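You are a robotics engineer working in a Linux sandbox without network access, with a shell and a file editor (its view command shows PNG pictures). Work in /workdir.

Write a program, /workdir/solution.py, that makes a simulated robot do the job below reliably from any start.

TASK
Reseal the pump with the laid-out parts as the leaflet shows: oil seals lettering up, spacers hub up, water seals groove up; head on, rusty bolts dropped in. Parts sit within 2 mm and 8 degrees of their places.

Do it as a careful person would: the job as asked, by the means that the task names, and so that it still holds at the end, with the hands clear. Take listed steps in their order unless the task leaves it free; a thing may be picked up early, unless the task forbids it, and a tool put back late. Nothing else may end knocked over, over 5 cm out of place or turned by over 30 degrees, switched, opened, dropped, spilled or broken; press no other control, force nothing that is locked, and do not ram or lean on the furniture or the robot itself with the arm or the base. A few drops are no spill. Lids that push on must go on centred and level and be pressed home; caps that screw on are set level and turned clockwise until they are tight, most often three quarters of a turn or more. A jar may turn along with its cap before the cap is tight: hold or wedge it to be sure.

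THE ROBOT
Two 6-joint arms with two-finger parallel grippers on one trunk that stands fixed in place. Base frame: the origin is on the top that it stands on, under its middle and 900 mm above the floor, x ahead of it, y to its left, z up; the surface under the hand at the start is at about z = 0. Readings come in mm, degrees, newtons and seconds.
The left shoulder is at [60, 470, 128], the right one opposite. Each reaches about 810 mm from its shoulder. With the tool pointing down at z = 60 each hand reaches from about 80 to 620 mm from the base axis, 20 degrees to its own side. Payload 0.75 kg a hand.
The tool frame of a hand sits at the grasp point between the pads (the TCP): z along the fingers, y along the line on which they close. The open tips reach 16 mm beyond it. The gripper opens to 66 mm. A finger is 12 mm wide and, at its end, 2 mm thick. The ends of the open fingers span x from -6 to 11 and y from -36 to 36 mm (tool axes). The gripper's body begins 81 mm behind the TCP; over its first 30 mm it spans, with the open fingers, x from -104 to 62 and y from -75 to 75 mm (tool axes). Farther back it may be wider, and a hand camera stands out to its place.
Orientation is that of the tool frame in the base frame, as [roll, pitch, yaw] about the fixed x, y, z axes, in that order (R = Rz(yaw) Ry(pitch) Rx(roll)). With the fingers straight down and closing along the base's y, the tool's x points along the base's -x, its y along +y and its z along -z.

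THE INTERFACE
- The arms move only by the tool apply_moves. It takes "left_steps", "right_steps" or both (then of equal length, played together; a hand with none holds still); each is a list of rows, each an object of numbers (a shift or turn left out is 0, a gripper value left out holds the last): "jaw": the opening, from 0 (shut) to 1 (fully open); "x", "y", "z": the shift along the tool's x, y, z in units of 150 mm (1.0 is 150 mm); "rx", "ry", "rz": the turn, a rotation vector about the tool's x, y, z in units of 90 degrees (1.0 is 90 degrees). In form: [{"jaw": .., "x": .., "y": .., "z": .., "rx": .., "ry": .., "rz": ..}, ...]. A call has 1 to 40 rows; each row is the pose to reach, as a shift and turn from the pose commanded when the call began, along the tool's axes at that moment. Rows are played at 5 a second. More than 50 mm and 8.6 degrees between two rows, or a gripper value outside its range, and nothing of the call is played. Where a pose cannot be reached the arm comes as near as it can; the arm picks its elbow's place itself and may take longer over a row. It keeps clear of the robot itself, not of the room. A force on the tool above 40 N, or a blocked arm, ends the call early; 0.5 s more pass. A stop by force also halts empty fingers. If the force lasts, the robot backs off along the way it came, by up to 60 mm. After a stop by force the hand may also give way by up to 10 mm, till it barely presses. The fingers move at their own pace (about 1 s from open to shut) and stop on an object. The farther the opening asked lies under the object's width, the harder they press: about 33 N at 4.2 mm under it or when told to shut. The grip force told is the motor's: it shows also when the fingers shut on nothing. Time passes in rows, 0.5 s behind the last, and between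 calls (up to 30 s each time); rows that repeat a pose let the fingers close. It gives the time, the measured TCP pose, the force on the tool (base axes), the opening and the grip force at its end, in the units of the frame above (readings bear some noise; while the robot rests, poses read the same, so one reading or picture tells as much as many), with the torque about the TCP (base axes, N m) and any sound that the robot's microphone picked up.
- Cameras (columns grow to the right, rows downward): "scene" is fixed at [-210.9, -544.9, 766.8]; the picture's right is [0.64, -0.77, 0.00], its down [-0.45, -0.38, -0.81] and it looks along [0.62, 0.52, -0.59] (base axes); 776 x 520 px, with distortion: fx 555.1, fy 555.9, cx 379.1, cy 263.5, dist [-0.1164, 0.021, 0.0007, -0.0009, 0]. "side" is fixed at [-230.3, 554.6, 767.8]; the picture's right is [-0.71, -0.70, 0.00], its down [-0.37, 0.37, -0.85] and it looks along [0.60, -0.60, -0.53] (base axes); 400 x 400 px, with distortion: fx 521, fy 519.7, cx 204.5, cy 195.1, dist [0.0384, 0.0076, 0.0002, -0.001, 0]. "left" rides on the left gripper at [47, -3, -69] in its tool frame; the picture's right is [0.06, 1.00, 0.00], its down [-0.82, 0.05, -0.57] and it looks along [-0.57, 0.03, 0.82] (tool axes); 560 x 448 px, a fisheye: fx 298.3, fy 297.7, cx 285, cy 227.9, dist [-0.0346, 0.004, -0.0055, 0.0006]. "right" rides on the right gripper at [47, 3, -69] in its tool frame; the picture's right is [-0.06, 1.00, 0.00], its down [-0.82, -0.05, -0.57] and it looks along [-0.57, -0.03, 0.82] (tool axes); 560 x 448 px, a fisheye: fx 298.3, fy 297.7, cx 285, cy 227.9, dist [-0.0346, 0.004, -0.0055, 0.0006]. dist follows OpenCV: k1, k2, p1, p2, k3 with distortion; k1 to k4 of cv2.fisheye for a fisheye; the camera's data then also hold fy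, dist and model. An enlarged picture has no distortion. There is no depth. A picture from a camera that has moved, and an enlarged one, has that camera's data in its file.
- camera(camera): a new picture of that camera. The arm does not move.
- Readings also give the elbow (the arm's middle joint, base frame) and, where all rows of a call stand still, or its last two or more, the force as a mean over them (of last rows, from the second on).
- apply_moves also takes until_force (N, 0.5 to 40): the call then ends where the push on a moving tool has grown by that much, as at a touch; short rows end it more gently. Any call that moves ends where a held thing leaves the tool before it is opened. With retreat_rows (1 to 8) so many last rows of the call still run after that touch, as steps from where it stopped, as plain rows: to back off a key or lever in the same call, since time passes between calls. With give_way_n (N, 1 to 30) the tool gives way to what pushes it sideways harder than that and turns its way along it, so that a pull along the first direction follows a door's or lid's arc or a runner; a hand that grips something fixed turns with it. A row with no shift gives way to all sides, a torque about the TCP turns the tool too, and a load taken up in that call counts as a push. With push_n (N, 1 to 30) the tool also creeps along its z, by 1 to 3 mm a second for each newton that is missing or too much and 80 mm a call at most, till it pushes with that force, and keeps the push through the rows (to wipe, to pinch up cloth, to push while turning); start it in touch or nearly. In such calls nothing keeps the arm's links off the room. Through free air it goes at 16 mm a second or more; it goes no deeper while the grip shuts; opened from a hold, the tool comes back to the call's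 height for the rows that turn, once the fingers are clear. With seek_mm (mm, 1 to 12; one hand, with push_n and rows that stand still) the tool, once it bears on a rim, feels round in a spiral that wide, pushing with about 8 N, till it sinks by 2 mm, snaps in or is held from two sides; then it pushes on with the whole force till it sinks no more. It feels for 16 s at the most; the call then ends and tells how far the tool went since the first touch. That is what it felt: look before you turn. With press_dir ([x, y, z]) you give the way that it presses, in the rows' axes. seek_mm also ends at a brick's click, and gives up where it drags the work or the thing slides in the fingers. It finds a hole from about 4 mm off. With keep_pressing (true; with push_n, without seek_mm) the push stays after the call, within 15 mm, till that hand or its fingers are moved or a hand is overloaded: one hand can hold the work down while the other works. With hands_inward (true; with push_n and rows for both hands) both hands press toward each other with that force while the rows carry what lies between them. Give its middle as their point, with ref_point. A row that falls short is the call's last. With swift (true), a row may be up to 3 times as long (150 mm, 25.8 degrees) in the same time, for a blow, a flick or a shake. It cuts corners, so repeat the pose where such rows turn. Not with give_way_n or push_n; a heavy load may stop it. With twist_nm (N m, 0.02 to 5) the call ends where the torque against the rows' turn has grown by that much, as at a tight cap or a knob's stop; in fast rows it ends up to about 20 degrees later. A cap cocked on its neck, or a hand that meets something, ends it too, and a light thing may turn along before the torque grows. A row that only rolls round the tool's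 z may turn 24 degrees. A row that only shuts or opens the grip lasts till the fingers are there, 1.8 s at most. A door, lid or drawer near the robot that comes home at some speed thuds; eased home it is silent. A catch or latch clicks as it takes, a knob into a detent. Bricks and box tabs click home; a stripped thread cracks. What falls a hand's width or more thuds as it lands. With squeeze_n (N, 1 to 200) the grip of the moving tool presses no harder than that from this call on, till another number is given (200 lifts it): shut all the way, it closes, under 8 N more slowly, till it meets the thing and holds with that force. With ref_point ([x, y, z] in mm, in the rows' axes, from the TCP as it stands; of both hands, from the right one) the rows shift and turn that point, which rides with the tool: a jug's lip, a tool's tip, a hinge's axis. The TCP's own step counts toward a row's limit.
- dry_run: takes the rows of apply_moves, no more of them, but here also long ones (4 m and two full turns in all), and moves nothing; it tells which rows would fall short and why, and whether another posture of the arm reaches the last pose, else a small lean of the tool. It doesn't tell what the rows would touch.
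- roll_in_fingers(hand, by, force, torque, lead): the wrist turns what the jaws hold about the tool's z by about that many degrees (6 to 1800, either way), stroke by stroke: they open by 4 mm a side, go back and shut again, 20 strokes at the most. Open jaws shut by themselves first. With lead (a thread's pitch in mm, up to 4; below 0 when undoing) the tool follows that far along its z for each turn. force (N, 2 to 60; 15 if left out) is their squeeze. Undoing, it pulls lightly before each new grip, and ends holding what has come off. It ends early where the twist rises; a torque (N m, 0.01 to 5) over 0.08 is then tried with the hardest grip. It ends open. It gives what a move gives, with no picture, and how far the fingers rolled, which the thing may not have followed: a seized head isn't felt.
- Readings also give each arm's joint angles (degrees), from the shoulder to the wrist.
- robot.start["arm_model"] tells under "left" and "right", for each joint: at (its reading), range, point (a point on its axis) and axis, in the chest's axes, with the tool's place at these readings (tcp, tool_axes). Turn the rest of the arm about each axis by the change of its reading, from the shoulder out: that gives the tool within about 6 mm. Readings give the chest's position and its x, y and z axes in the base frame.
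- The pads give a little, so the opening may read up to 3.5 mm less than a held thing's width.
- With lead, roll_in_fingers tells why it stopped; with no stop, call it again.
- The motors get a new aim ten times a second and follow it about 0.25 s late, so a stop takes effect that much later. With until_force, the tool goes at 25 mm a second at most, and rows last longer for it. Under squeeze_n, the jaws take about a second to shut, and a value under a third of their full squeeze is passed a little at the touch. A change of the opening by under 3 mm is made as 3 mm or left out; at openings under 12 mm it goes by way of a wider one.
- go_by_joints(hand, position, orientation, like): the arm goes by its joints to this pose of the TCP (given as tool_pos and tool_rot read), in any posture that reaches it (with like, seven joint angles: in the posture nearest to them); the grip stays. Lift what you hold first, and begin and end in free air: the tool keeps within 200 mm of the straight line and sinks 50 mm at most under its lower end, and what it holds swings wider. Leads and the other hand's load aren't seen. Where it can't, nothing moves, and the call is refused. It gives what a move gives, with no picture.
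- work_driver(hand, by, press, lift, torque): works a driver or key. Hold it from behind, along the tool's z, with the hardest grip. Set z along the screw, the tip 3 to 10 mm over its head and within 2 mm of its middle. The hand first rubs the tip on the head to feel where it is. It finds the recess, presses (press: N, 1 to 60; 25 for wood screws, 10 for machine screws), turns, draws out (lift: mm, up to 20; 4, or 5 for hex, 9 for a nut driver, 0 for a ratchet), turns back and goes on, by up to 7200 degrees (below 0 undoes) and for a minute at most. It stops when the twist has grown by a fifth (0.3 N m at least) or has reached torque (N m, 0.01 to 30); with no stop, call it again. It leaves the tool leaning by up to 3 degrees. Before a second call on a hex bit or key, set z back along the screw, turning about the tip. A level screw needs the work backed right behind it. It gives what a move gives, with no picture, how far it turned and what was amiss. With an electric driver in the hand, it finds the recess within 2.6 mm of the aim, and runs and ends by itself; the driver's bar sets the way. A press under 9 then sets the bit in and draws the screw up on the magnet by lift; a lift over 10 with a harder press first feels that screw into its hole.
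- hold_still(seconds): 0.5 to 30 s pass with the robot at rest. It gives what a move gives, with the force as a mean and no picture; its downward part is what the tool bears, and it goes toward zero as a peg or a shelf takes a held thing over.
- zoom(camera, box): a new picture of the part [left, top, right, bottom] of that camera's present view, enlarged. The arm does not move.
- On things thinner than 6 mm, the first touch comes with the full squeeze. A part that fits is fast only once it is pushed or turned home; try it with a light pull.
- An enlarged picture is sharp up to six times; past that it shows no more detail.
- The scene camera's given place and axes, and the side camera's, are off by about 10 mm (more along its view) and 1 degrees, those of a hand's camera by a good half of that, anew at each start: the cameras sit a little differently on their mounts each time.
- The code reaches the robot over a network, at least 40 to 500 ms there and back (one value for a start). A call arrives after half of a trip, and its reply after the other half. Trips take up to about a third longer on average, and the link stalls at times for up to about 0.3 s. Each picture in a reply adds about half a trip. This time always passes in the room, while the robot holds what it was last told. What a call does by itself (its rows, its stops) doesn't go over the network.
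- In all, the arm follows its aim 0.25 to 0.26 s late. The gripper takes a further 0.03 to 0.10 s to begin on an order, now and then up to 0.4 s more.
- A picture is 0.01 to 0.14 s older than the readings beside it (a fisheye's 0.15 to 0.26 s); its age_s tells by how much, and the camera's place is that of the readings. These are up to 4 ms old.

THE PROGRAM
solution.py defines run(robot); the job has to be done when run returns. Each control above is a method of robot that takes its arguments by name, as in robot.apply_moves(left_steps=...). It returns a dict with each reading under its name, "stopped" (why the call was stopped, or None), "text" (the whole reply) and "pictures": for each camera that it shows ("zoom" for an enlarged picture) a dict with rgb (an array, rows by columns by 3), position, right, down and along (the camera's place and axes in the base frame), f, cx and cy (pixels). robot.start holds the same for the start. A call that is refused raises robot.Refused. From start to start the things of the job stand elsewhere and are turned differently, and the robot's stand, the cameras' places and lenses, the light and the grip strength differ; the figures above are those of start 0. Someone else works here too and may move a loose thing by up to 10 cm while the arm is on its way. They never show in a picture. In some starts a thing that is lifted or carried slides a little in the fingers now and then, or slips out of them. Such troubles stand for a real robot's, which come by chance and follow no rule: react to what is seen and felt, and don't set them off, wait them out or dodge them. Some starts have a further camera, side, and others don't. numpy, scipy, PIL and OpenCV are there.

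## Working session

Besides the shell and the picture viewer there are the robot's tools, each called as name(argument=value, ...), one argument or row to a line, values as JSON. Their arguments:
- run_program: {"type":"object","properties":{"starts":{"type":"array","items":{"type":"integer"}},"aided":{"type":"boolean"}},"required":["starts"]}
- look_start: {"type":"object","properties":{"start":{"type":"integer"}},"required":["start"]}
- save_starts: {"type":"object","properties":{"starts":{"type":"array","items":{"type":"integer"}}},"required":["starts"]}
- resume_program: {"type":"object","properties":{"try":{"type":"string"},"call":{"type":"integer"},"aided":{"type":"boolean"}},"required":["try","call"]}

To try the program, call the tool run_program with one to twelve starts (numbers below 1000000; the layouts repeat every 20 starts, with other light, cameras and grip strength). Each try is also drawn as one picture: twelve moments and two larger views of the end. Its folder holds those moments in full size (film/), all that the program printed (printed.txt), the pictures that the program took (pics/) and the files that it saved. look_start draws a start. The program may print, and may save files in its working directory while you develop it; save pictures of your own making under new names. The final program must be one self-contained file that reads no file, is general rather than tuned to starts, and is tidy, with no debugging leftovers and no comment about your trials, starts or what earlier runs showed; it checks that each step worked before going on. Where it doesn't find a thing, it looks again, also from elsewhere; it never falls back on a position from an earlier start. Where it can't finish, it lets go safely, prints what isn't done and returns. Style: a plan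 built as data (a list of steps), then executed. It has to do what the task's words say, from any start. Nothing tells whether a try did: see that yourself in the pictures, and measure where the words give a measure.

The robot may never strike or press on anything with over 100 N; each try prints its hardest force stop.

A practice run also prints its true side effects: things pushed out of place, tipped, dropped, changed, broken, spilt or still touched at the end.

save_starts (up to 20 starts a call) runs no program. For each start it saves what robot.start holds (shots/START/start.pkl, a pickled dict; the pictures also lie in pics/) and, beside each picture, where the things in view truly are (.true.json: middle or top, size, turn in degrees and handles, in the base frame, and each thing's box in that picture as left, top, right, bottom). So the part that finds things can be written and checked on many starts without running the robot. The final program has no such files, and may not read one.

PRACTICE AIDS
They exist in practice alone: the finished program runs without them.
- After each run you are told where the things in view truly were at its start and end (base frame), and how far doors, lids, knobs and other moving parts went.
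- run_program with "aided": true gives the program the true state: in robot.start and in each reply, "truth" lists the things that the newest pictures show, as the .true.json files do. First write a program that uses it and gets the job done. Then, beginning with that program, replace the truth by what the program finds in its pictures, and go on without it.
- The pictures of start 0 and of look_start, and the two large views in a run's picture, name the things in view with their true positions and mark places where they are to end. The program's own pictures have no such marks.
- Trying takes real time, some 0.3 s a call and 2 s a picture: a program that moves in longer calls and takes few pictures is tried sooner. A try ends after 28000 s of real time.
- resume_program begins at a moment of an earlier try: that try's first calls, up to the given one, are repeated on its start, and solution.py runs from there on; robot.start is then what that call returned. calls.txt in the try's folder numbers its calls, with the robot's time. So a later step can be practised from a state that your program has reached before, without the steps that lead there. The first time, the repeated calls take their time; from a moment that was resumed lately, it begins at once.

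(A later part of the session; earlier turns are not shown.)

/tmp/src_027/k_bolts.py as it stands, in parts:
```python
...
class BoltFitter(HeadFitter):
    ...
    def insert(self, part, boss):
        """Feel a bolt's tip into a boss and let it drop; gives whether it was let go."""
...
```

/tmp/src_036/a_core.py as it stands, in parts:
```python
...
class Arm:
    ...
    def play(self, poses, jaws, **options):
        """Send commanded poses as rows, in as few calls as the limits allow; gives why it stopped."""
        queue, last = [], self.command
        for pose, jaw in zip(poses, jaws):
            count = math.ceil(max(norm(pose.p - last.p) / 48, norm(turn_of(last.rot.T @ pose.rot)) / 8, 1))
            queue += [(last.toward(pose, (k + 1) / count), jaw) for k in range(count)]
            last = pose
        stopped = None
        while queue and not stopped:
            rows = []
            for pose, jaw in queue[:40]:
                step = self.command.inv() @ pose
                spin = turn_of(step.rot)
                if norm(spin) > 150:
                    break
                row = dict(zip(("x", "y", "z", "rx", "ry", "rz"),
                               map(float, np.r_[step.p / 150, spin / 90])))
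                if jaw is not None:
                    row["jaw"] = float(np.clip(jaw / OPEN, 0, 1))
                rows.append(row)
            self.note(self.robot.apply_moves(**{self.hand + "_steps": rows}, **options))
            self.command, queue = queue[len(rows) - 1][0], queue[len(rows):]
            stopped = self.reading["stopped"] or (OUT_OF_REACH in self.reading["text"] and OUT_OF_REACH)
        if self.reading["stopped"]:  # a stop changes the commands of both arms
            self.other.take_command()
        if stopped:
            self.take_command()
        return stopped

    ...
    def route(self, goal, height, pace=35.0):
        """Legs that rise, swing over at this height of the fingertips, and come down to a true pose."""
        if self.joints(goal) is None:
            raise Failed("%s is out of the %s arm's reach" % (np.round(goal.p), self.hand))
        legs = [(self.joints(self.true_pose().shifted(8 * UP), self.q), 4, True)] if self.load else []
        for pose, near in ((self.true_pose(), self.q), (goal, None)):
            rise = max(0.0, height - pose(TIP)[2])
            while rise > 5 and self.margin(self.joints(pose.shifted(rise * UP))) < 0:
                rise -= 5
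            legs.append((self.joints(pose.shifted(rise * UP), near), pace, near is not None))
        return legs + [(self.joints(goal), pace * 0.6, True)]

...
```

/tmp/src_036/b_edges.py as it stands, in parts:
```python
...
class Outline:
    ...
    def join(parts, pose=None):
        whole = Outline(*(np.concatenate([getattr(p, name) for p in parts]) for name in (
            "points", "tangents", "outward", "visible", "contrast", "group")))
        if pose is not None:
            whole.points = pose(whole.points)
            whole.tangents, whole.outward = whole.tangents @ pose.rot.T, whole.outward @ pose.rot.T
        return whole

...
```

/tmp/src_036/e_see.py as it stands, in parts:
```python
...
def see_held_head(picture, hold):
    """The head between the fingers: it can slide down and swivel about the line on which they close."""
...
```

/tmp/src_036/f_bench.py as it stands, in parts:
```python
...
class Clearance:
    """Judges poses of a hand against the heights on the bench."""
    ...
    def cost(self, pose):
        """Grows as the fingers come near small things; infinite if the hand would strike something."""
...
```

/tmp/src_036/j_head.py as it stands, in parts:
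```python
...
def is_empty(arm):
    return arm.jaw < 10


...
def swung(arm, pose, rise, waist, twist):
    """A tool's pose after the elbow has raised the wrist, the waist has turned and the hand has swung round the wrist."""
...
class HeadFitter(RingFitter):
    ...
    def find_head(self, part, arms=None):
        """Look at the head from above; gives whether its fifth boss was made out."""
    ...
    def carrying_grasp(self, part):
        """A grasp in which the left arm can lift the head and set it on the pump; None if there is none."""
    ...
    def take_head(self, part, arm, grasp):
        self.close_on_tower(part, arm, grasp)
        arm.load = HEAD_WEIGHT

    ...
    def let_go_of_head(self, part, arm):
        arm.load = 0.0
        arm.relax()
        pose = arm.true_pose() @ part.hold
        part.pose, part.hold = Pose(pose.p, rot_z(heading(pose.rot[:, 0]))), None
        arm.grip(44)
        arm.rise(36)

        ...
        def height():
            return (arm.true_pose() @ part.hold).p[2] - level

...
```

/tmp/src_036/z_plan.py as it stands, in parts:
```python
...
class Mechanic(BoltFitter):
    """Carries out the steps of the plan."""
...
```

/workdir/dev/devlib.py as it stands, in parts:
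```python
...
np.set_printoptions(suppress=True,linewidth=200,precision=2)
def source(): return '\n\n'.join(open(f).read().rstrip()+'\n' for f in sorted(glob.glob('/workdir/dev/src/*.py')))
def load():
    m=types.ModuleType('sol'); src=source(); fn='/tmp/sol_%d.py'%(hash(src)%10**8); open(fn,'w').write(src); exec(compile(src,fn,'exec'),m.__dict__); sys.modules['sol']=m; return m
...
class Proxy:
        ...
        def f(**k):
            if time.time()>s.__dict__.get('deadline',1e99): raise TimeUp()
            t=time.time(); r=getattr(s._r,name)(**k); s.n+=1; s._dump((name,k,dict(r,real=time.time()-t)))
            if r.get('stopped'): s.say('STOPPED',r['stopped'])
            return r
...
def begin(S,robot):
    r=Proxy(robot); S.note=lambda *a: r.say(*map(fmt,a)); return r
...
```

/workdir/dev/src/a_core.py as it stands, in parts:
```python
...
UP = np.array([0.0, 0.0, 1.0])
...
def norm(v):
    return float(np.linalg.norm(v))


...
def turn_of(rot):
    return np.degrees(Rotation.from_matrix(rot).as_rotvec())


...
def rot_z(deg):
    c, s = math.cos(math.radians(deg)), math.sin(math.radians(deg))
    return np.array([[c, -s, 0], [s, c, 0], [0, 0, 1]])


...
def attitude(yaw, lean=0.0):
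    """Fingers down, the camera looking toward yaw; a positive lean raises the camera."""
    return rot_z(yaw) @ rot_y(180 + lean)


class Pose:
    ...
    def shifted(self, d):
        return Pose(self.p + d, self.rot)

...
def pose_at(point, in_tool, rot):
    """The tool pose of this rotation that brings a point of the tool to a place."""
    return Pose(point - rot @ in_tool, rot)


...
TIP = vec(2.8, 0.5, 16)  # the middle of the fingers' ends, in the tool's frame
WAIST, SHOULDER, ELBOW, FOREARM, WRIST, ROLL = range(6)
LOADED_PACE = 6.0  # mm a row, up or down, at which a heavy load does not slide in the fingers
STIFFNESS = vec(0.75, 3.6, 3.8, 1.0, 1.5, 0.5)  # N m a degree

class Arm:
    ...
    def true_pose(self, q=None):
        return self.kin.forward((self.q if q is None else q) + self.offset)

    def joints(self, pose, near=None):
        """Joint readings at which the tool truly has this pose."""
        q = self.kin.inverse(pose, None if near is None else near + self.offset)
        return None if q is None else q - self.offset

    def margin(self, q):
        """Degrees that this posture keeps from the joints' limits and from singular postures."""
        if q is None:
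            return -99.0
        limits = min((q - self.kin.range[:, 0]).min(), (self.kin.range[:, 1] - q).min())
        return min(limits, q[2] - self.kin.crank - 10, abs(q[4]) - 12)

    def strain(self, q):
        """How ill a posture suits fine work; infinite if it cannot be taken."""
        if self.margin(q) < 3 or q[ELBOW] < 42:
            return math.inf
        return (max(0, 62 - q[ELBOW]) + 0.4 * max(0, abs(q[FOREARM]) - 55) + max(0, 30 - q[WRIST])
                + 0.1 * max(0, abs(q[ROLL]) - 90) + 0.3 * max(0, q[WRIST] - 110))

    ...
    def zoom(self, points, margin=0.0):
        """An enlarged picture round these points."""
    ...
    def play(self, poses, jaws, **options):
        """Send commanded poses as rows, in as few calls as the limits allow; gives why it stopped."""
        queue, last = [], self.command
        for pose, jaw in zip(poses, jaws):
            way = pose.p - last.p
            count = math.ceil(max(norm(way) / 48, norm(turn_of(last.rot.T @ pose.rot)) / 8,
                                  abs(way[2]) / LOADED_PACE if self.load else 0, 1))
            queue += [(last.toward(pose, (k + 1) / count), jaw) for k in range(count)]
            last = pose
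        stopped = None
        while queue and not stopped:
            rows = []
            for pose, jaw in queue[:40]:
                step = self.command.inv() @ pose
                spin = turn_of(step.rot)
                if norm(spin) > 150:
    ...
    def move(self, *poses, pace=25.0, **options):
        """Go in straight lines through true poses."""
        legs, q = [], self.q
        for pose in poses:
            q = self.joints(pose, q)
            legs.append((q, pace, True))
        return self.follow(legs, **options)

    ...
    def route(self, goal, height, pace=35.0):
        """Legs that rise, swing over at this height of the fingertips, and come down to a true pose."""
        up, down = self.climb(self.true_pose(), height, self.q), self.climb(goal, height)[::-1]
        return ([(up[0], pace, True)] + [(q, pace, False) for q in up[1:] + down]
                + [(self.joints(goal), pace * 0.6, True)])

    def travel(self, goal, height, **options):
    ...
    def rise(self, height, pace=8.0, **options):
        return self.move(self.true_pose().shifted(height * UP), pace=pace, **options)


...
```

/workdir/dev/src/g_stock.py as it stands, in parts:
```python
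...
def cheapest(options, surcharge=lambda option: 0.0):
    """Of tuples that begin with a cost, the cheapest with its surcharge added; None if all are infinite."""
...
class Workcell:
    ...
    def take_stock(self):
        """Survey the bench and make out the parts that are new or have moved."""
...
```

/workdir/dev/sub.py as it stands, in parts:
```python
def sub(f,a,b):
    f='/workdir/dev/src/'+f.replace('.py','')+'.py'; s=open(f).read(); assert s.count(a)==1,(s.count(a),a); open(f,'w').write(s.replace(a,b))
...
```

```bash
cd /workdir; cat > /tmp/e2.py <<'E'
import sys; sys.path.insert(0,'/workdir/dev')
from sub import *
sub('a_core.py','''            way = pose.p - last.p
            count = math.ceil(max(norm(way) / 48, norm(turn_of(last.rot.T @ pose.rot)) / 8,
                                  abs(way[2]) / LOADED_PACE if self.load else 0, 1))
''','''            count = math.ceil(max(norm(pose.p - last.p) / 48, norm(turn_of(last.rot.T @ pose.rot)) / 8, 1))
''')
sub('a_core.py','''LOADED_PACE = 6.0  # mm a row, up or down, at which a heavy load does not slide in the fingers
''','')
sub('a_core.py','''        return ([(up[0], pace, True)] + [(q, pace, False) for q in up[1:] + down]
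                + [(self.joints(goal), pace * 0.6, True)])
''','''        legs = [(self.joints(self.true_pose().shifted(8 * UP), self.q), 4, True)] if self.load else []
        legs += [(up[0], pace, True)] + [(q, pace, False) for q in up[1:] + down]
        return legs + [(self.joints(goal), pace * 0.6, True)]
''')
E
python /tmp/e2.py
cat > dev/exp14.py <<'E'
import sys; sys.path.insert(0,'/workdir/dev')
from devlib import *
import traceback
S=load()
from sol import *
note=lambda *a: S.note(*a)
VARIANTS=[('l',-42,34,0),('l',35,34,0),('l',-5,43,5),('l',-25,39,5),('l',-42,39,5),('l',0,37.5,5),('l',0,54,5),('r',-10,37.5,5)]
def run(robot):
    t0=time.time(); r=begin(S,robot); r.deadline=t0+17*60; w=S.Mechanic(r); out=[]; f=0
    try:
        w.take_stock(); part=w.head
        for _ in range(4):
            known=w.find_head(part); g=w.carrying_grasp(part) if known else None
            if g: break
            w.hop(part)
        for hand,lean,level,back in VARIANTS:
            arm=w.left if hand=='l' else w.right
            cl=Clearance(w.bench,42,part); opts=[]
            for side in (-90,90):
                g=pose_at(level*UP,TIP-back*UP,rot_z(side)@attitude(0,lean)); q=arm.joints(part.pose@g)
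                if arm.margin(q)>5 and q[ELBOW]>40: opts.append((arm.strain(q)+cl.cost(part.pose@g),g))
            best=cheapest(opts)
            name='%s%g/%g/%g'%(hand,lean,level,back)
            if not best: out.append(name+': -'); continue
            g=best[1]
            S.TOWER_WIDTH=26.0 if level<50 else 22.5
            w.take_head(part,arm,g); t=arm.reading['time']; h0=part.hold.p.copy(); f=arm.reading[arm.hand+'_gripper_force']; j0=arm.jaw
            level0=part.pose.p[2]; height=lambda: (arm.true_pose()@part.hold).p[2]-level0
            arm.move(swung(arm,arm.true_pose(),32,0,0),pace=5,rest=2); res=[]
            for k in range(2):
                if is_empty(arm): res.append('LEFT'); break
                pic=arm.zoom((arm.true_pose()@part.hold)(HOLES+BOSS_HEIGHT*UP),14); fit=see_held_head(pic,part.hold)
                d=fit.pose.p-(pic.tool@part.hold).p
                res.append('%.1f(%.1f)@%.0f'%(-d[2],fit.share,arm.reading['time']-t)); note('slide',d,fit.share,arm.jaw,height(),arm.reading[arm.hand+'_ft_force'])
                if k==0:
                    here=arm.true_pose()
                    arm.move(*[swung(arm,here,0,0,5*np.sin(a)) for a in np.linspace(0,4*np.pi,31)[1:]],rest=2)
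            if not is_empty(arm):
                arm.rise(-height()-5,4,rest=2); res.append('d%.1f'%height())
            pose=part.pose; w.let_go_of_head(part,arm); part.pose=pose
            note('TRIAL',name,f,j0,res); out.append('%s: %s'%(name,' '.join(res)))
            w.find_head(part,[w.left])
    except TimeUp: note('TIME CAP')
    except Exception: note(traceback.format_exc())
    print('grip %.0f'%f,' | '.join(out))
E
cp dev/exp14.py solution.py; python -c "
import sys; sys.path.insert(0,'/workdir'); import solution"
```

```text
(no output)
```

run_program(
  starts=[56,35,62,41,67,36,42],
)

```text
start 56: the program ran to its end; ended at 344 s after 171 calls; force stops 2, the hardest at 40 N; side effects: none; picture: runs/038_start56/film.png
truly, at the start (base frame, mm): oil seal middle [437.0, -51.0, 2.0], turned -37.0 degrees; oil seal middle [513.0, 76.0, 2.0], turned -78.0 degrees; oil seal middle [217.0, -161.0, 2.0], turned -88.0 degrees; clean brass spacer middle [424.0, 70.0, 4.0], turned 20.0 degrees; clean brass spacer middle [342.0, -73.0, 6.0], turned 33.0 degrees; scuffed brass spacer middle [333.0, -248.0, 4.0], turned -93.0 degrees; water seal middle [474.0, 89.0, 3.0], turned -177.0 degrees; water seal middle [268.0, -159.0, 3.0], turned -65.0 degrees; water seal middle [369.0, 80.0, 3.0], turned -98.0 degrees; brass pump head middle [567.0, -40.0, 24.0], turned 170.0 degrees; rusty bolt middle [435.0, -15.0, 4.0], turned 1.0 degrees; rusty bolt middle [368.0, 11.0, 4.0], turned 4.0 degrees; rusty bolt middle [305.0, 19.0, 4.0], turned -178.0 degrees; rusty bolt middle [240.0, 20.0, 4.0], turned -75.0 degrees; rusty bolt middle [221.0, -52.0, 4.0], turned -94.0 degrees; right pump plunger middle [390.0, 180.0, 84.0],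 slid to -3.5 (shut -4.0, open 4.0)
truly, at the end (base frame, mm): oil seal middle [437.0, -51.0, 2.0], turned -37.0 degrees; oil seal middle [513.0, 76.0, 2.0], turned -78.0 degrees; oil seal middle [217.0, -161.0, 2.0], turned -88.0 degrees; clean brass spacer middle [424.0, 70.0, 4.0], turned 20.0 degrees; clean brass spacer middle [342.0, -73.0, 6.0], turned 33.0 degrees; scuffed brass spacer middle [333.0, -248.0, 4.0], turned -93.0 degrees; water seal middle [474.0, 89.0, 3.0], turned -177.0 degrees; water seal middle [268.0, -159.0, 3.0], turned -65.0 degrees; water seal middle [369.0, 80.0, 3.0], turned -98.0 degrees; brass pump head middle [165.0, -15.0, 24.0], turned 115.0 degrees; rusty bolt middle [435.0, -15.0, 4.0], turned 1.0 degrees; rusty bolt middle [368.0, 11.0, 4.0], turned 4.0 degrees; rusty bolt middle [305.0, 19.0, 4.0], turned -178.0 degrees; rusty bolt middle [240.0, 20.0, 4.0], turned -75.0 degrees; rusty bolt middle [223.0, -52.0, 4.0], turned -176.0 degrees; valve plug middle [152.0, 12.0, 51.0], turned 115.0 degrees
truly, parts that move: right pump plunger slides from -4 (shut) to 4 (open) mm: -3.5 at the start, -3.5 to -3.5 on the way, -3.5 at the end; torn carton flap turns from 0 (shut) to 120 (open) degrees: -0 at the start, -0 to -0 on the way, -0 at the end; left pump plunger slides from -4 (shut) to 4 (open) mm: -0 at the start, -0 to -0 on the way, -0 at the end; middle pump plunger slides from -4 (shut) to 4 (open) mm: 3.5 at the start, 3.5 to 3.5 on the way, 3.5 at the end
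grip 22 l-42/34/0: LEFT | l35/34/0: LEFT | l-5/43/5: 15.4(0.7)@2 15.5(0.7)@10 d14.1 | l-25/39/5: LEFT | l-42/39/5: - | l0/37.5/5: 6.9(0.4)@2 6.3(0.4)@10 d8.3

start 35: the program ran to its end; ended at 263 s after 119 calls; force stops 0; side effects: none; picture: runs/038_start35/film.png
truly, at the start (base frame, mm): oil seal middle [223.0, -113.0, 2.0], turned -62.0 degrees; oil seal middle [395.0, 8.0, 2.0], turned -83.0 degrees; oil seal middle [523.0, -62.0, 2.0], turned 7.0 degrees; clean brass spacer middle [288.0, -80.0, 6.0], turned -49.0 degrees; clean brass spacer middle [245.0, -161.0, 4.0], turned 160.0 degrees; scuffed brass spacer middle [388.0, 69.0, 4.0], turned -89.0 degrees; water seal middle [347.0, -79.0, 4.0], turned 169.0 degrees; water seal middle [539.0, 78.0, 3.0], turned 138.0 degrees; water seal middle [479.0, 94.0, 3.0], turned 81.0 degrees; brass pump head middle [534.0, 11.0, 24.0], turned -4.0 degrees; rusty bolt middle [396.0, -32.0, 4.0], turned 5.0 degrees; rusty bolt middle [310.0, 20.0, 4.0], turned -3.0 degrees; rusty bolt middle [276.0, -22.0, 4.0], turned -178.0 degrees; rusty bolt middle [260.0, 22.0, 4.0], turned -87.0 degrees; rusty bolt middle [212.0, 4.0, 4.0], turned -97.0 degrees; right pump plunger middle [390.0, 180.0, 84.0], slid to -3.5 (shut -4.0, open 4.0)
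truly, at the end (base frame, mm): oil seal middle [223.0, -113.0, 2.0], turned -62.0 degrees; oil seal middle [395.0, 8.0, 2.0], turned -83.0 degrees; oil seal middle [523.0, -62.0, 2.0], turned 7.0 degrees; clean brass spacer middle [288.0, -80.0, 6.0], turned -49.0 degrees; clean brass spacer middle [245.0, -161.0, 4.0], turned 160.0 degrees; scuffed brass spacer middle [388.0, 69.0, 4.0], turned -89.0 degrees; water seal middle [347.0, -79.0, 4.0], turned 169.0 degrees; water seal middle [539.0, 78.0, 3.0], turned 138.0 degrees; water seal middle [479.0, 94.0, 3.0], turned 81.0 degrees; brass pump head middle [204.0, 32.0, 30.0], turned 73.0 degrees; rusty bolt middle [396.0, -32.0, 4.0], turned 5.0 degrees; rusty bolt middle [310.0, 20.0, 4.0], turned -3.0 degrees; rusty bolt middle [276.0, -22.0, 4.0], turned -178.0 degrees; rusty bolt middle [260.0, 22.0, 4.0], turned -87.0 degrees; rusty bolt middle [216.0, 2.0, 5.0], turned 174.0 degrees; valve plug middle [208.0, 62.0, 56.0], turned 73.0 degrees
truly, parts that move: right pump plunger slides from -4 (shut) to 4 (open) mm: -3.5 at the start, -3.5 to -3.5 on the way, -3.5 at the end; torn carton flap turns from 0 (shut) to 120 (open) degrees: -0 at the start, -0 to -0 on the way, -0 at the end; pump hand wheel turns from 0 (shut) to 360 (open) degrees: 0 at the start, 0 to 0 on the way, 0 at the end; left pump plunger slides from -4 (shut) to 4 (open) mm: -0 at the start, -0 to -0 on the way, -0 at the end; middle pump plunger slides from -4 (shut) to 4 (open) mm: 3.5 at the start, 3.5 to 3.5 on the way, 3.5 at the end
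grip 24 l-42/34/0: 2.7(0.7)@2 7.1(0.7)@10 d7.4 | l35/34/0: 1.4(0.7)@3 4.3(0.7)@10 d12.1

start 62: the program ran to its end; ended at 393 s after 153 calls; force stops 0; side effects: none; picture: runs/038_start62/film.png
truly, at the start (base frame, mm): oil seal middle [329.0, -233.0, 2.0], turned -99.0 degrees; oil seal middle [224.0, -145.0, 2.0], turned 34.0 degrees; oil seal middle [358.0, -76.0, 4.0], turned 111.0 degrees; clean brass spacer middle [393.0, -234.0, 4.0], turned -95.0 degrees; clean brass spacer middle [407.0, 60.0, 4.0], turned 178.0 degrees; scuffed brass spacer middle [296.0, -141.0, 4.0], turned 29.0 degrees; water seal middle [226.0, -193.0, 3.0], turned 178.0 degrees; water seal middle [457.0, 82.0, 3.0], turned -98.0 degrees; water seal middle [363.0, 59.0, 3.0], turned -125.0 degrees; brass pump head middle [544.0, -20.0, 24.0], turned -31.0 degrees; rusty bolt middle [405.0, -74.0, 4.0], turned 22.0 degrees; rusty bolt middle [426.0, -1.0, 4.0], turned -31.0 degrees; rusty bolt middle [286.0, 24.0, 4.0], turned 158.0 degrees; rusty bolt middle [230.0, 16.0, 4.0], turned -96.0 degrees; rusty bolt middle [221.0, -60.0, 4.0], turned -89.0 degrees; right pump plunger middle [390.0, 180.0, 84.0], slid to -3.5 (shut -4.0, open 4.0)
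truly, at the end (base frame, mm): oil seal middle [329.0, -233.0, 2.0], turned -99.0 degrees; oil seal middle [224.0, -145.0, 2.0], turned 34.0 degrees; oil seal middle [358.0, -76.0, 4.0], turned 111.0 degrees; clean brass spacer middle [393.0, -234.0, 4.0], turned -95.0 degrees; clean brass spacer middle [407.0, 60.0, 4.0], turned 178.0 degrees; scuffed brass spacer middle [296.0, -141.0, 4.0], turned 29.0 degrees; water seal middle [226.0, -193.0, 3.0], turned 178.0 degrees; water seal middle [457.0, 82.0, 3.0], turned -98.0 degrees; water seal middle [363.0, 59.0, 3.0], turned -125.0 degrees; brass pump head middle [208.0, 9.0, 30.0], turned 99.0 degrees; rusty bolt middle [405.0, -74.0, 4.0], turned 22.0 degrees; rusty bolt middle [426.0, -1.0, 4.0], turned -31.0 degrees; rusty bolt middle [286.0, 24.0, 4.0], turned 158.0 degrees; rusty bolt middle [236.0, 12.0, 5.0], turned 179.0 degrees; rusty bolt middle [220.0, -60.0, 4.0], turned -17.0 degrees; valve plug middle [199.0, 39.0, 56.0], turned 99.0 degrees
truly, parts that move: right pump plunger slides from -4 (shut) to 4 (open) mm: -3.5 at the start, -3.5 to -3.5 on the way, -3.5 at the end; pump hand wheel turns from 0 (shut) to 360 (open) degrees: 0 at the start, 0 to 0 on the way, 0 at the end; torn carton flap turns from 0 (shut) to 120 (open) degrees: -0 at the start, -0 to -0 on the way, -0 at the end; middle pump plunger slides from -4 (shut) to 4 (open) mm: 3.5 at the start, 3.5 to 3.5 on the way, 3.5 at the end; left pump plunger slides from -4 (shut) to 4 (open) mm: -0 at the start, -0 to -0 on the way, -0 at the end
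grip 21 l-42/34/0: 3.7(0.8)@3 11.4(0.4)@11 d9.9 | l35/34/0: 2.1(0.7)@3 7.2(0.7)@11 d7.7 | l-5/43/5: 1.8(0.8)@3 6.1(0.9)@11 d6.6 | l-25/39/5: 3.0(0.7)@3 8.7(0.7)@11 d14.4

start 41: the program ran to its end; ended at 284 s after 126 calls; force stops 1, the hardest at 40 N; side effects: none; picture: runs/038_start41/film.png
truly, at the start (base frame, mm): oil seal middle [324.0, -214.0, 2.0], turned -2.0 degrees; oil seal middle [276.0, -209.0, 2.0], turned 106.0 degrees; oil seal middle [318.0, -80.0, 4.0], turned 34.0 degrees; clean brass spacer middle [543.0, -61.0, 4.0], turned -45.0 degrees; clean brass spacer middle [452.0, 40.0, 4.0], turned 134.0 degrees; scuffed brass spacer middle [463.0, -279.0, 4.0], turned 82.0 degrees; water seal middle [217.0, 67.0, 3.0], turned -147.0 degrees; water seal middle [390.0, -218.0, 3.0], turned 125.0 degrees; water seal middle [365.0, 61.0, 3.0], turned -22.0 degrees; brass pump head middle [561.0, 75.0, 24.0], turned 42.0 degrees; rusty bolt middle [475.0, -30.0, 4.0], turned 13.0 degrees; rusty bolt middle [322.0, 21.0, 4.0], turned -4.0 degrees; rusty bolt middle [285.0, -20.0, 4.0], turned -172.0 degrees; rusty bolt middle [227.0, 15.0, 4.0], turned -86.0 degrees; rusty bolt middle [319.0, -133.0, 4.0], turned -80.0 degrees; right pump plunger middle [390.0, 180.0, 84.0], slid to -3.5 (shut -4.0, open 4.0)
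truly, at the end (base frame, mm): oil seal middle [324.0, -214.0, 2.0], turned -2.0 degrees; oil seal middle [276.0, -209.0, 2.0], turned 106.0 degrees; oil seal middle [318.0, -80.0, 4.0], turned 34.0 degrees; clean brass spacer middle [543.0, -61.0, 4.0], turned -45.0 degrees; clean brass spacer middle [452.0, 40.0, 4.0], turned 134.0 degrees; scuffed brass spacer middle [463.0, -279.0, 4.0], turned 82.0 degrees; water seal middle [217.0, 67.0, 3.0], turned -147.0 degrees; water seal middle [390.0, -218.0, 3.0], turned 125.0 degrees; water seal middle [365.0, 61.0, 3.0], turned -22.0 degrees; brass pump head middle [170.0, 82.0, 24.0], turned 59.0 degrees; rusty bolt middle [475.0, -30.0, 4.0], turned 13.0 degrees; rusty bolt middle [322.0, 21.0, 4.0], turned -4.0 degrees; rusty bolt middle [285.0, -20.0, 4.0], turned -172.0 degrees; rusty bolt middle [227.0, 15.0, 4.0], turned -86.0 degrees; rusty bolt middle [319.0, -133.0, 4.0], turned -80.0 degrees; valve plug middle [186.0, 108.0, 51.0], turned 59.0 degrees
truly, parts that move: right pump plunger slides from -4 (shut) to 4 (open) mm: -3.5 at the start, -3.5 to -3.5 on the way, -3.5 at the end; torn carton flap turns from 0 (shut) to 120 (open) degrees: -0 at the start, -0 to -0 on the way, -0 at the end; middle pump plunger slides from -4 (shut) to 4 (open) mm: 3.5 at the start, 3.5 to 3.5 on the way, 3.5 at the end
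grip 20 l-42/34/0: 17.8(0.3)@3 4.0(0.3)@10 d0.6

start 67: the program ran to its end; ended at 244 s after 103 calls; force stops 0; side effects: none; picture: runs/038_start67/film.png
truly, at the start (base frame, mm): oil seal middle [427.0, -263.0, 2.0], turned -118.0 degrees; oil seal middle [306.0, -250.0, 2.0], turned -25.0 degrees; oil seal middle [455.0, 58.0, 2.0], turned -33.0 degrees; clean brass spacer middle [403.0, -4.0, 4.0], turned -16.0 degrees; clean brass spacer middle [247.0, -211.0, 4.0], turned -30.0 degrees; scuffed brass spacer middle [367.0, 62.0, 4.0], turned -169.0 degrees; water seal middle [302.0, -72.0, 4.0], turned 129.0 degrees; water seal middle [471.0, 7.0, 3.0], turned -169.0 degrees; water seal middle [538.0, -92.0, 3.0], turned 92.0 degrees; brass pump head middle [543.0, 47.0, 24.0], turned 80.0 degrees; rusty bolt middle [476.0, -52.0, 4.0], turned 22.0 degrees; rusty bolt middle [307.0, 35.0, 4.0], turned -10.0 degrees; rusty bolt middle [293.0, -22.0, 4.0], turned -166.0 degrees; rusty bolt middle [242.0, 10.0, 4.0], turned -94.0 degrees; rusty bolt middle [228.0, -53.0, 4.0], turned -85.0 degrees; right pump plunger middle [390.0, 180.0, 84.0], slid to -3.5 (shut -4.0, open 4.0)
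truly, at the end (base frame, mm): oil seal middle [427.0, -263.0, 2.0], turned -118.0 degrees; oil seal middle [306.0, -250.0, 2.0], turned -25.0 degrees; oil seal middle [455.0, 58.0, 2.0], turned -33.0 degrees; clean brass spacer middle [403.0, -4.0, 4.0], turned -16.0 degrees; clean brass spacer middle [247.0, -211.0, 4.0], turned -30.0 degrees; scuffed brass spacer middle [367.0, 62.0, 4.0], turned -169.0 degrees; water seal middle [302.0, -72.0, 4.0], turned 129.0 degrees; water seal middle [471.0, 7.0, 3.0], turned -169.0 degrees; water seal middle [538.0, -92.0, 3.0], turned 92.0 degrees; brass pump head middle [169.0, 20.0, 24.0], turned -45.0 degrees; rusty bolt middle [476.0, -52.0, 4.0], turned 22.0 degrees; rusty bolt middle [307.0, 35.0, 4.0], turned -10.0 degrees; rusty bolt middle [293.0, -22.0, 4.0], turned -166.0 degrees; rusty bolt middle [242.0, 10.0, 4.0], turned -94.0 degrees; rusty bolt middle [228.0, -53.0, 4.0], turned -85.0 degrees; valve plug middle [148.0, 41.0, 51.0], turned -45.0 degrees
truly, parts that move: right pump plunger slides from -4 (shut) to 4 (open) mm: -3.5 at the start, -3.5 to -3.5 on the way, -3.5 at the end; torn carton flap turns from 0 (shut) to 120 (open) degrees: -0 at the start, -0 to -0 on the way, -0 at the end; middle pump plunger slides from -4 (shut) to 4 (open) mm: 3.5 at the start, 3.5 to 3.5 on the way, 3.5 at the end; left pump plunger slides from -4 (shut) to 4 (open) mm: -0 at the start, -0 to -0 on the way, -0 at the end
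grip 21 l-42/34/0: 6.3(0.4)@3 7.2(0.4)@10 d6.0

start 36: the program ran to its end; ended at 332 s after 154 calls; force stops 2, the hardest at 40 N; side effects: none; picture: runs/038_start36/film.png
truly, at the start (base frame, mm): oil seal middle [437.0, -51.0, 2.0], turned -37.0 degrees; oil seal middle [513.0, 76.0, 2.0], turned -78.0 degrees; oil seal middle [217.0, -161.0, 2.0], turned -88.0 degrees; clean brass spacer middle [424.0, 70.0, 4.0], turned 20.0 degrees; clean brass spacer middle [342.0, -73.0, 6.0], turned 33.0 degrees; scuffed brass spacer middle [333.0, -248.0, 4.0], turned -93.0 degrees; water seal middle [474.0, 89.0, 3.0], turned -177.0 degrees; water seal middle [268.0, -159.0, 3.0], turned -65.0 degrees; water seal middle [369.0, 80.0, 3.0], turned -98.0 degrees; brass pump head middle [567.0, -40.0, 24.0], turned 170.0 degrees; rusty bolt middle [435.0, -15.0, 4.0], turned 1.0 degrees; rusty bolt middle [368.0, 11.0, 4.0], turned 4.0 degrees; rusty bolt middle [305.0, 19.0, 4.0], turned -178.0 degrees; rusty bolt middle [240.0, 20.0, 4.0], turned -75.0 degrees; rusty bolt middle [221.0, -52.0, 4.0], turned -94.0 degrees; middle pump plunger middle [390.0, 210.0, 91.0], slid to 3.5 (shut -4.0, open 4.0)
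truly, at the end (base frame, mm): oil seal middle [437.0, -51.0, 2.0], turned -37.0 degrees; oil seal middle [513.0, 76.0, 2.0], turned -78.0 degrees; oil seal middle [217.0, -161.0, 2.0], turned -88.0 degrees; clean brass spacer middle [424.0, 70.0, 4.0], turned 20.0 degrees; clean brass spacer middle [342.0, -73.0, 6.0], turned 33.0 degrees; scuffed brass spacer middle [333.0, -248.0, 4.0], turned -93.0 degrees; water seal middle [474.0, 89.0, 3.0], turned -177.0 degrees; water seal middle [268.0, -159.0, 3.0], turned -65.0 degrees; water seal middle [369.0, 80.0, 3.0], turned -98.0 degrees; brass pump head middle [154.0, -13.0, 24.0], turned 112.0 degrees; rusty bolt middle [435.0, -15.0, 4.0], turned 1.0 degrees; rusty bolt middle [368.0, 11.0, 4.0], turned 4.0 degrees; rusty bolt middle [305.0, 19.0, 4.0], turned -178.0 degrees; rusty bolt middle [240.0, 20.0, 4.0], turned -75.0 degrees; rusty bolt middle [221.0, -52.0, 4.0], turned -94.0 degrees; valve plug middle [143.0, 14.0, 51.0], turned 112.0 degrees
truly, parts that move: middle pump plunger slides from -4 (shut) to 4 (open) mm: 3.5 at the start, 3.5 to 3.5 on the way, 3.5 at the end; pump hand wheel turns from 0 (shut) to 360 (open) degrees: 0 at the start, 0 to 0 on the way, 0 at the end; torn carton flap turns from 0 (shut) to 120 (open) degrees: -0 at the start, -0 to -0 on the way, -0 at the end; left pump plunger slides from -4 (shut) to 4 (open) mm: -0 at the start, -0 to -0 on the way, -0 at the end; right pump plunger slides from -4 (shut) to 4 (open) mm: -3.5 at the start, -3.5 to -3.5 on the way, -3.5 at the end
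grip 21 l-42/34/0: 5.2(0.6)@2 8.5(0.4)@10 d9.3 | l35/34/0: 2.8(0.7)@2 6.3(0.7)@10 d7.0 | l-5/43/5: 0.8(0.8)@2 4.2(0.8)@10 d5.0 | l-25/39/5: 2.9(0.7)@2 5.5(0.7)@10 d8.4

start 42: the program ran to its end; ended at 388 s after 154 calls; force stops 0; side effects: none; picture: runs/038_start42/film.png
truly, at the start (base frame, mm): oil seal middle [329.0, -233.0, 2.0], turned -99.0 degrees; oil seal middle [224.0, -145.0, 2.0], turned 34.0 degrees; oil seal middle [358.0, -76.0, 4.0], turned 111.0 degrees; clean brass spacer middle [393.0, -234.0, 4.0], turned -95.0 degrees; clean brass spacer middle [407.0, 60.0, 4.0], turned 178.0 degrees; scuffed brass spacer middle [296.0, -141.0, 4.0], turned 29.0 degrees; water seal middle [226.0, -193.0, 3.0], turned 178.0 degrees; water seal middle [457.0, 82.0, 3.0], turned -98.0 degrees; water seal middle [363.0, 59.0, 3.0], turned -125.0 degrees; brass pump head middle [544.0, -20.0, 24.0], turned -31.0 degrees; rusty bolt middle [405.0, -74.0, 4.0], turned 22.0 degrees; rusty bolt middle [426.0, -1.0, 4.0], turned -31.0 degrees; rusty bolt middle [286.0, 24.0, 4.0], turned 158.0 degrees; rusty bolt middle [230.0, 16.0, 4.0], turned -96.0 degrees; rusty bolt middle [221.0, -60.0, 4.0], turned -89.0 degrees; right pump plunger middle [390.0, 180.0, 84.0], slid to -3.5 (shut -4.0, open 4.0)
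truly, at the end (base frame, mm): oil seal middle [329.0, -233.0, 2.0], turned -99.0 degrees; oil seal middle [224.0, -145.0, 2.0], turned 34.0 degrees; oil seal middle [358.0, -76.0, 4.0], turned 111.0 degrees; clean brass spacer middle [466.0, -242.0, 4.0], turned -95.0 degrees; clean brass spacer middle [407.0, 60.0, 4.0], turned 178.0 degrees; scuffed brass spacer middle [296.0, -141.0, 4.0], turned 29.0 degrees; water seal middle [226.0, -193.0, 3.0], turned 178.0 degrees; water seal middle [457.0, 82.0, 3.0], turned -98.0 degrees; water seal middle [363.0, 59.0, 3.0], turned -125.0 degrees; brass pump head middle [221.0, 9.0, 29.0], turned 85.0 degrees; rusty bolt middle [405.0, -74.0, 4.0], turned 22.0 degrees; rusty bolt middle [426.0, -1.0, 4.0], turned -31.0 degrees; rusty bolt middle [286.0, 24.0, 4.0], turned 158.0 degrees; rusty bolt middle [234.0, 15.0, 4.0], turned 172.0 degrees; rusty bolt middle [221.0, -60.0, 4.0], turned -106.0 degrees; valve plug middle [220.0, 39.0, 55.0], turned 85.0 degrees
truly, parts that move: right pump plunger slides from -4 (shut) to 4 (open) mm: -3.5 at the start, -3.5 to -3.5 on the way, -3.5 at the end; pump hand wheel turns from 0 (shut) to 360 (open) degrees: 0 at the start, 0 to 0 on the way, 0 at the end; torn carton flap turns from 0 (shut) to 120 (open) degrees: -0 at the start, -0 to -0 on the way, -0 at the end; left pump plunger slides from -4 (shut) to 4 (open) mm: -0 at the start, -0 to -0 on the way, -0 at the end; middle pump plunger slides from -4 (shut) to 4 (open) mm: 3.5 at the start, 3.5 to 3.5 on the way, 3.5 at the end
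grip 22 l-42/34/0: 4.4(0.8)@3 8.1(0.8)@11 d8.7 | l35/34/0: 1.5(0.7)@3 4.3(0.7)@11 d6.3 | l-5/43/5: 0.7(0.9)@3 3.7(0.8)@11 d4.7 | l-25/39/5: -0.3(0.5)@3 3.4(0.5)@11 d12.1
```

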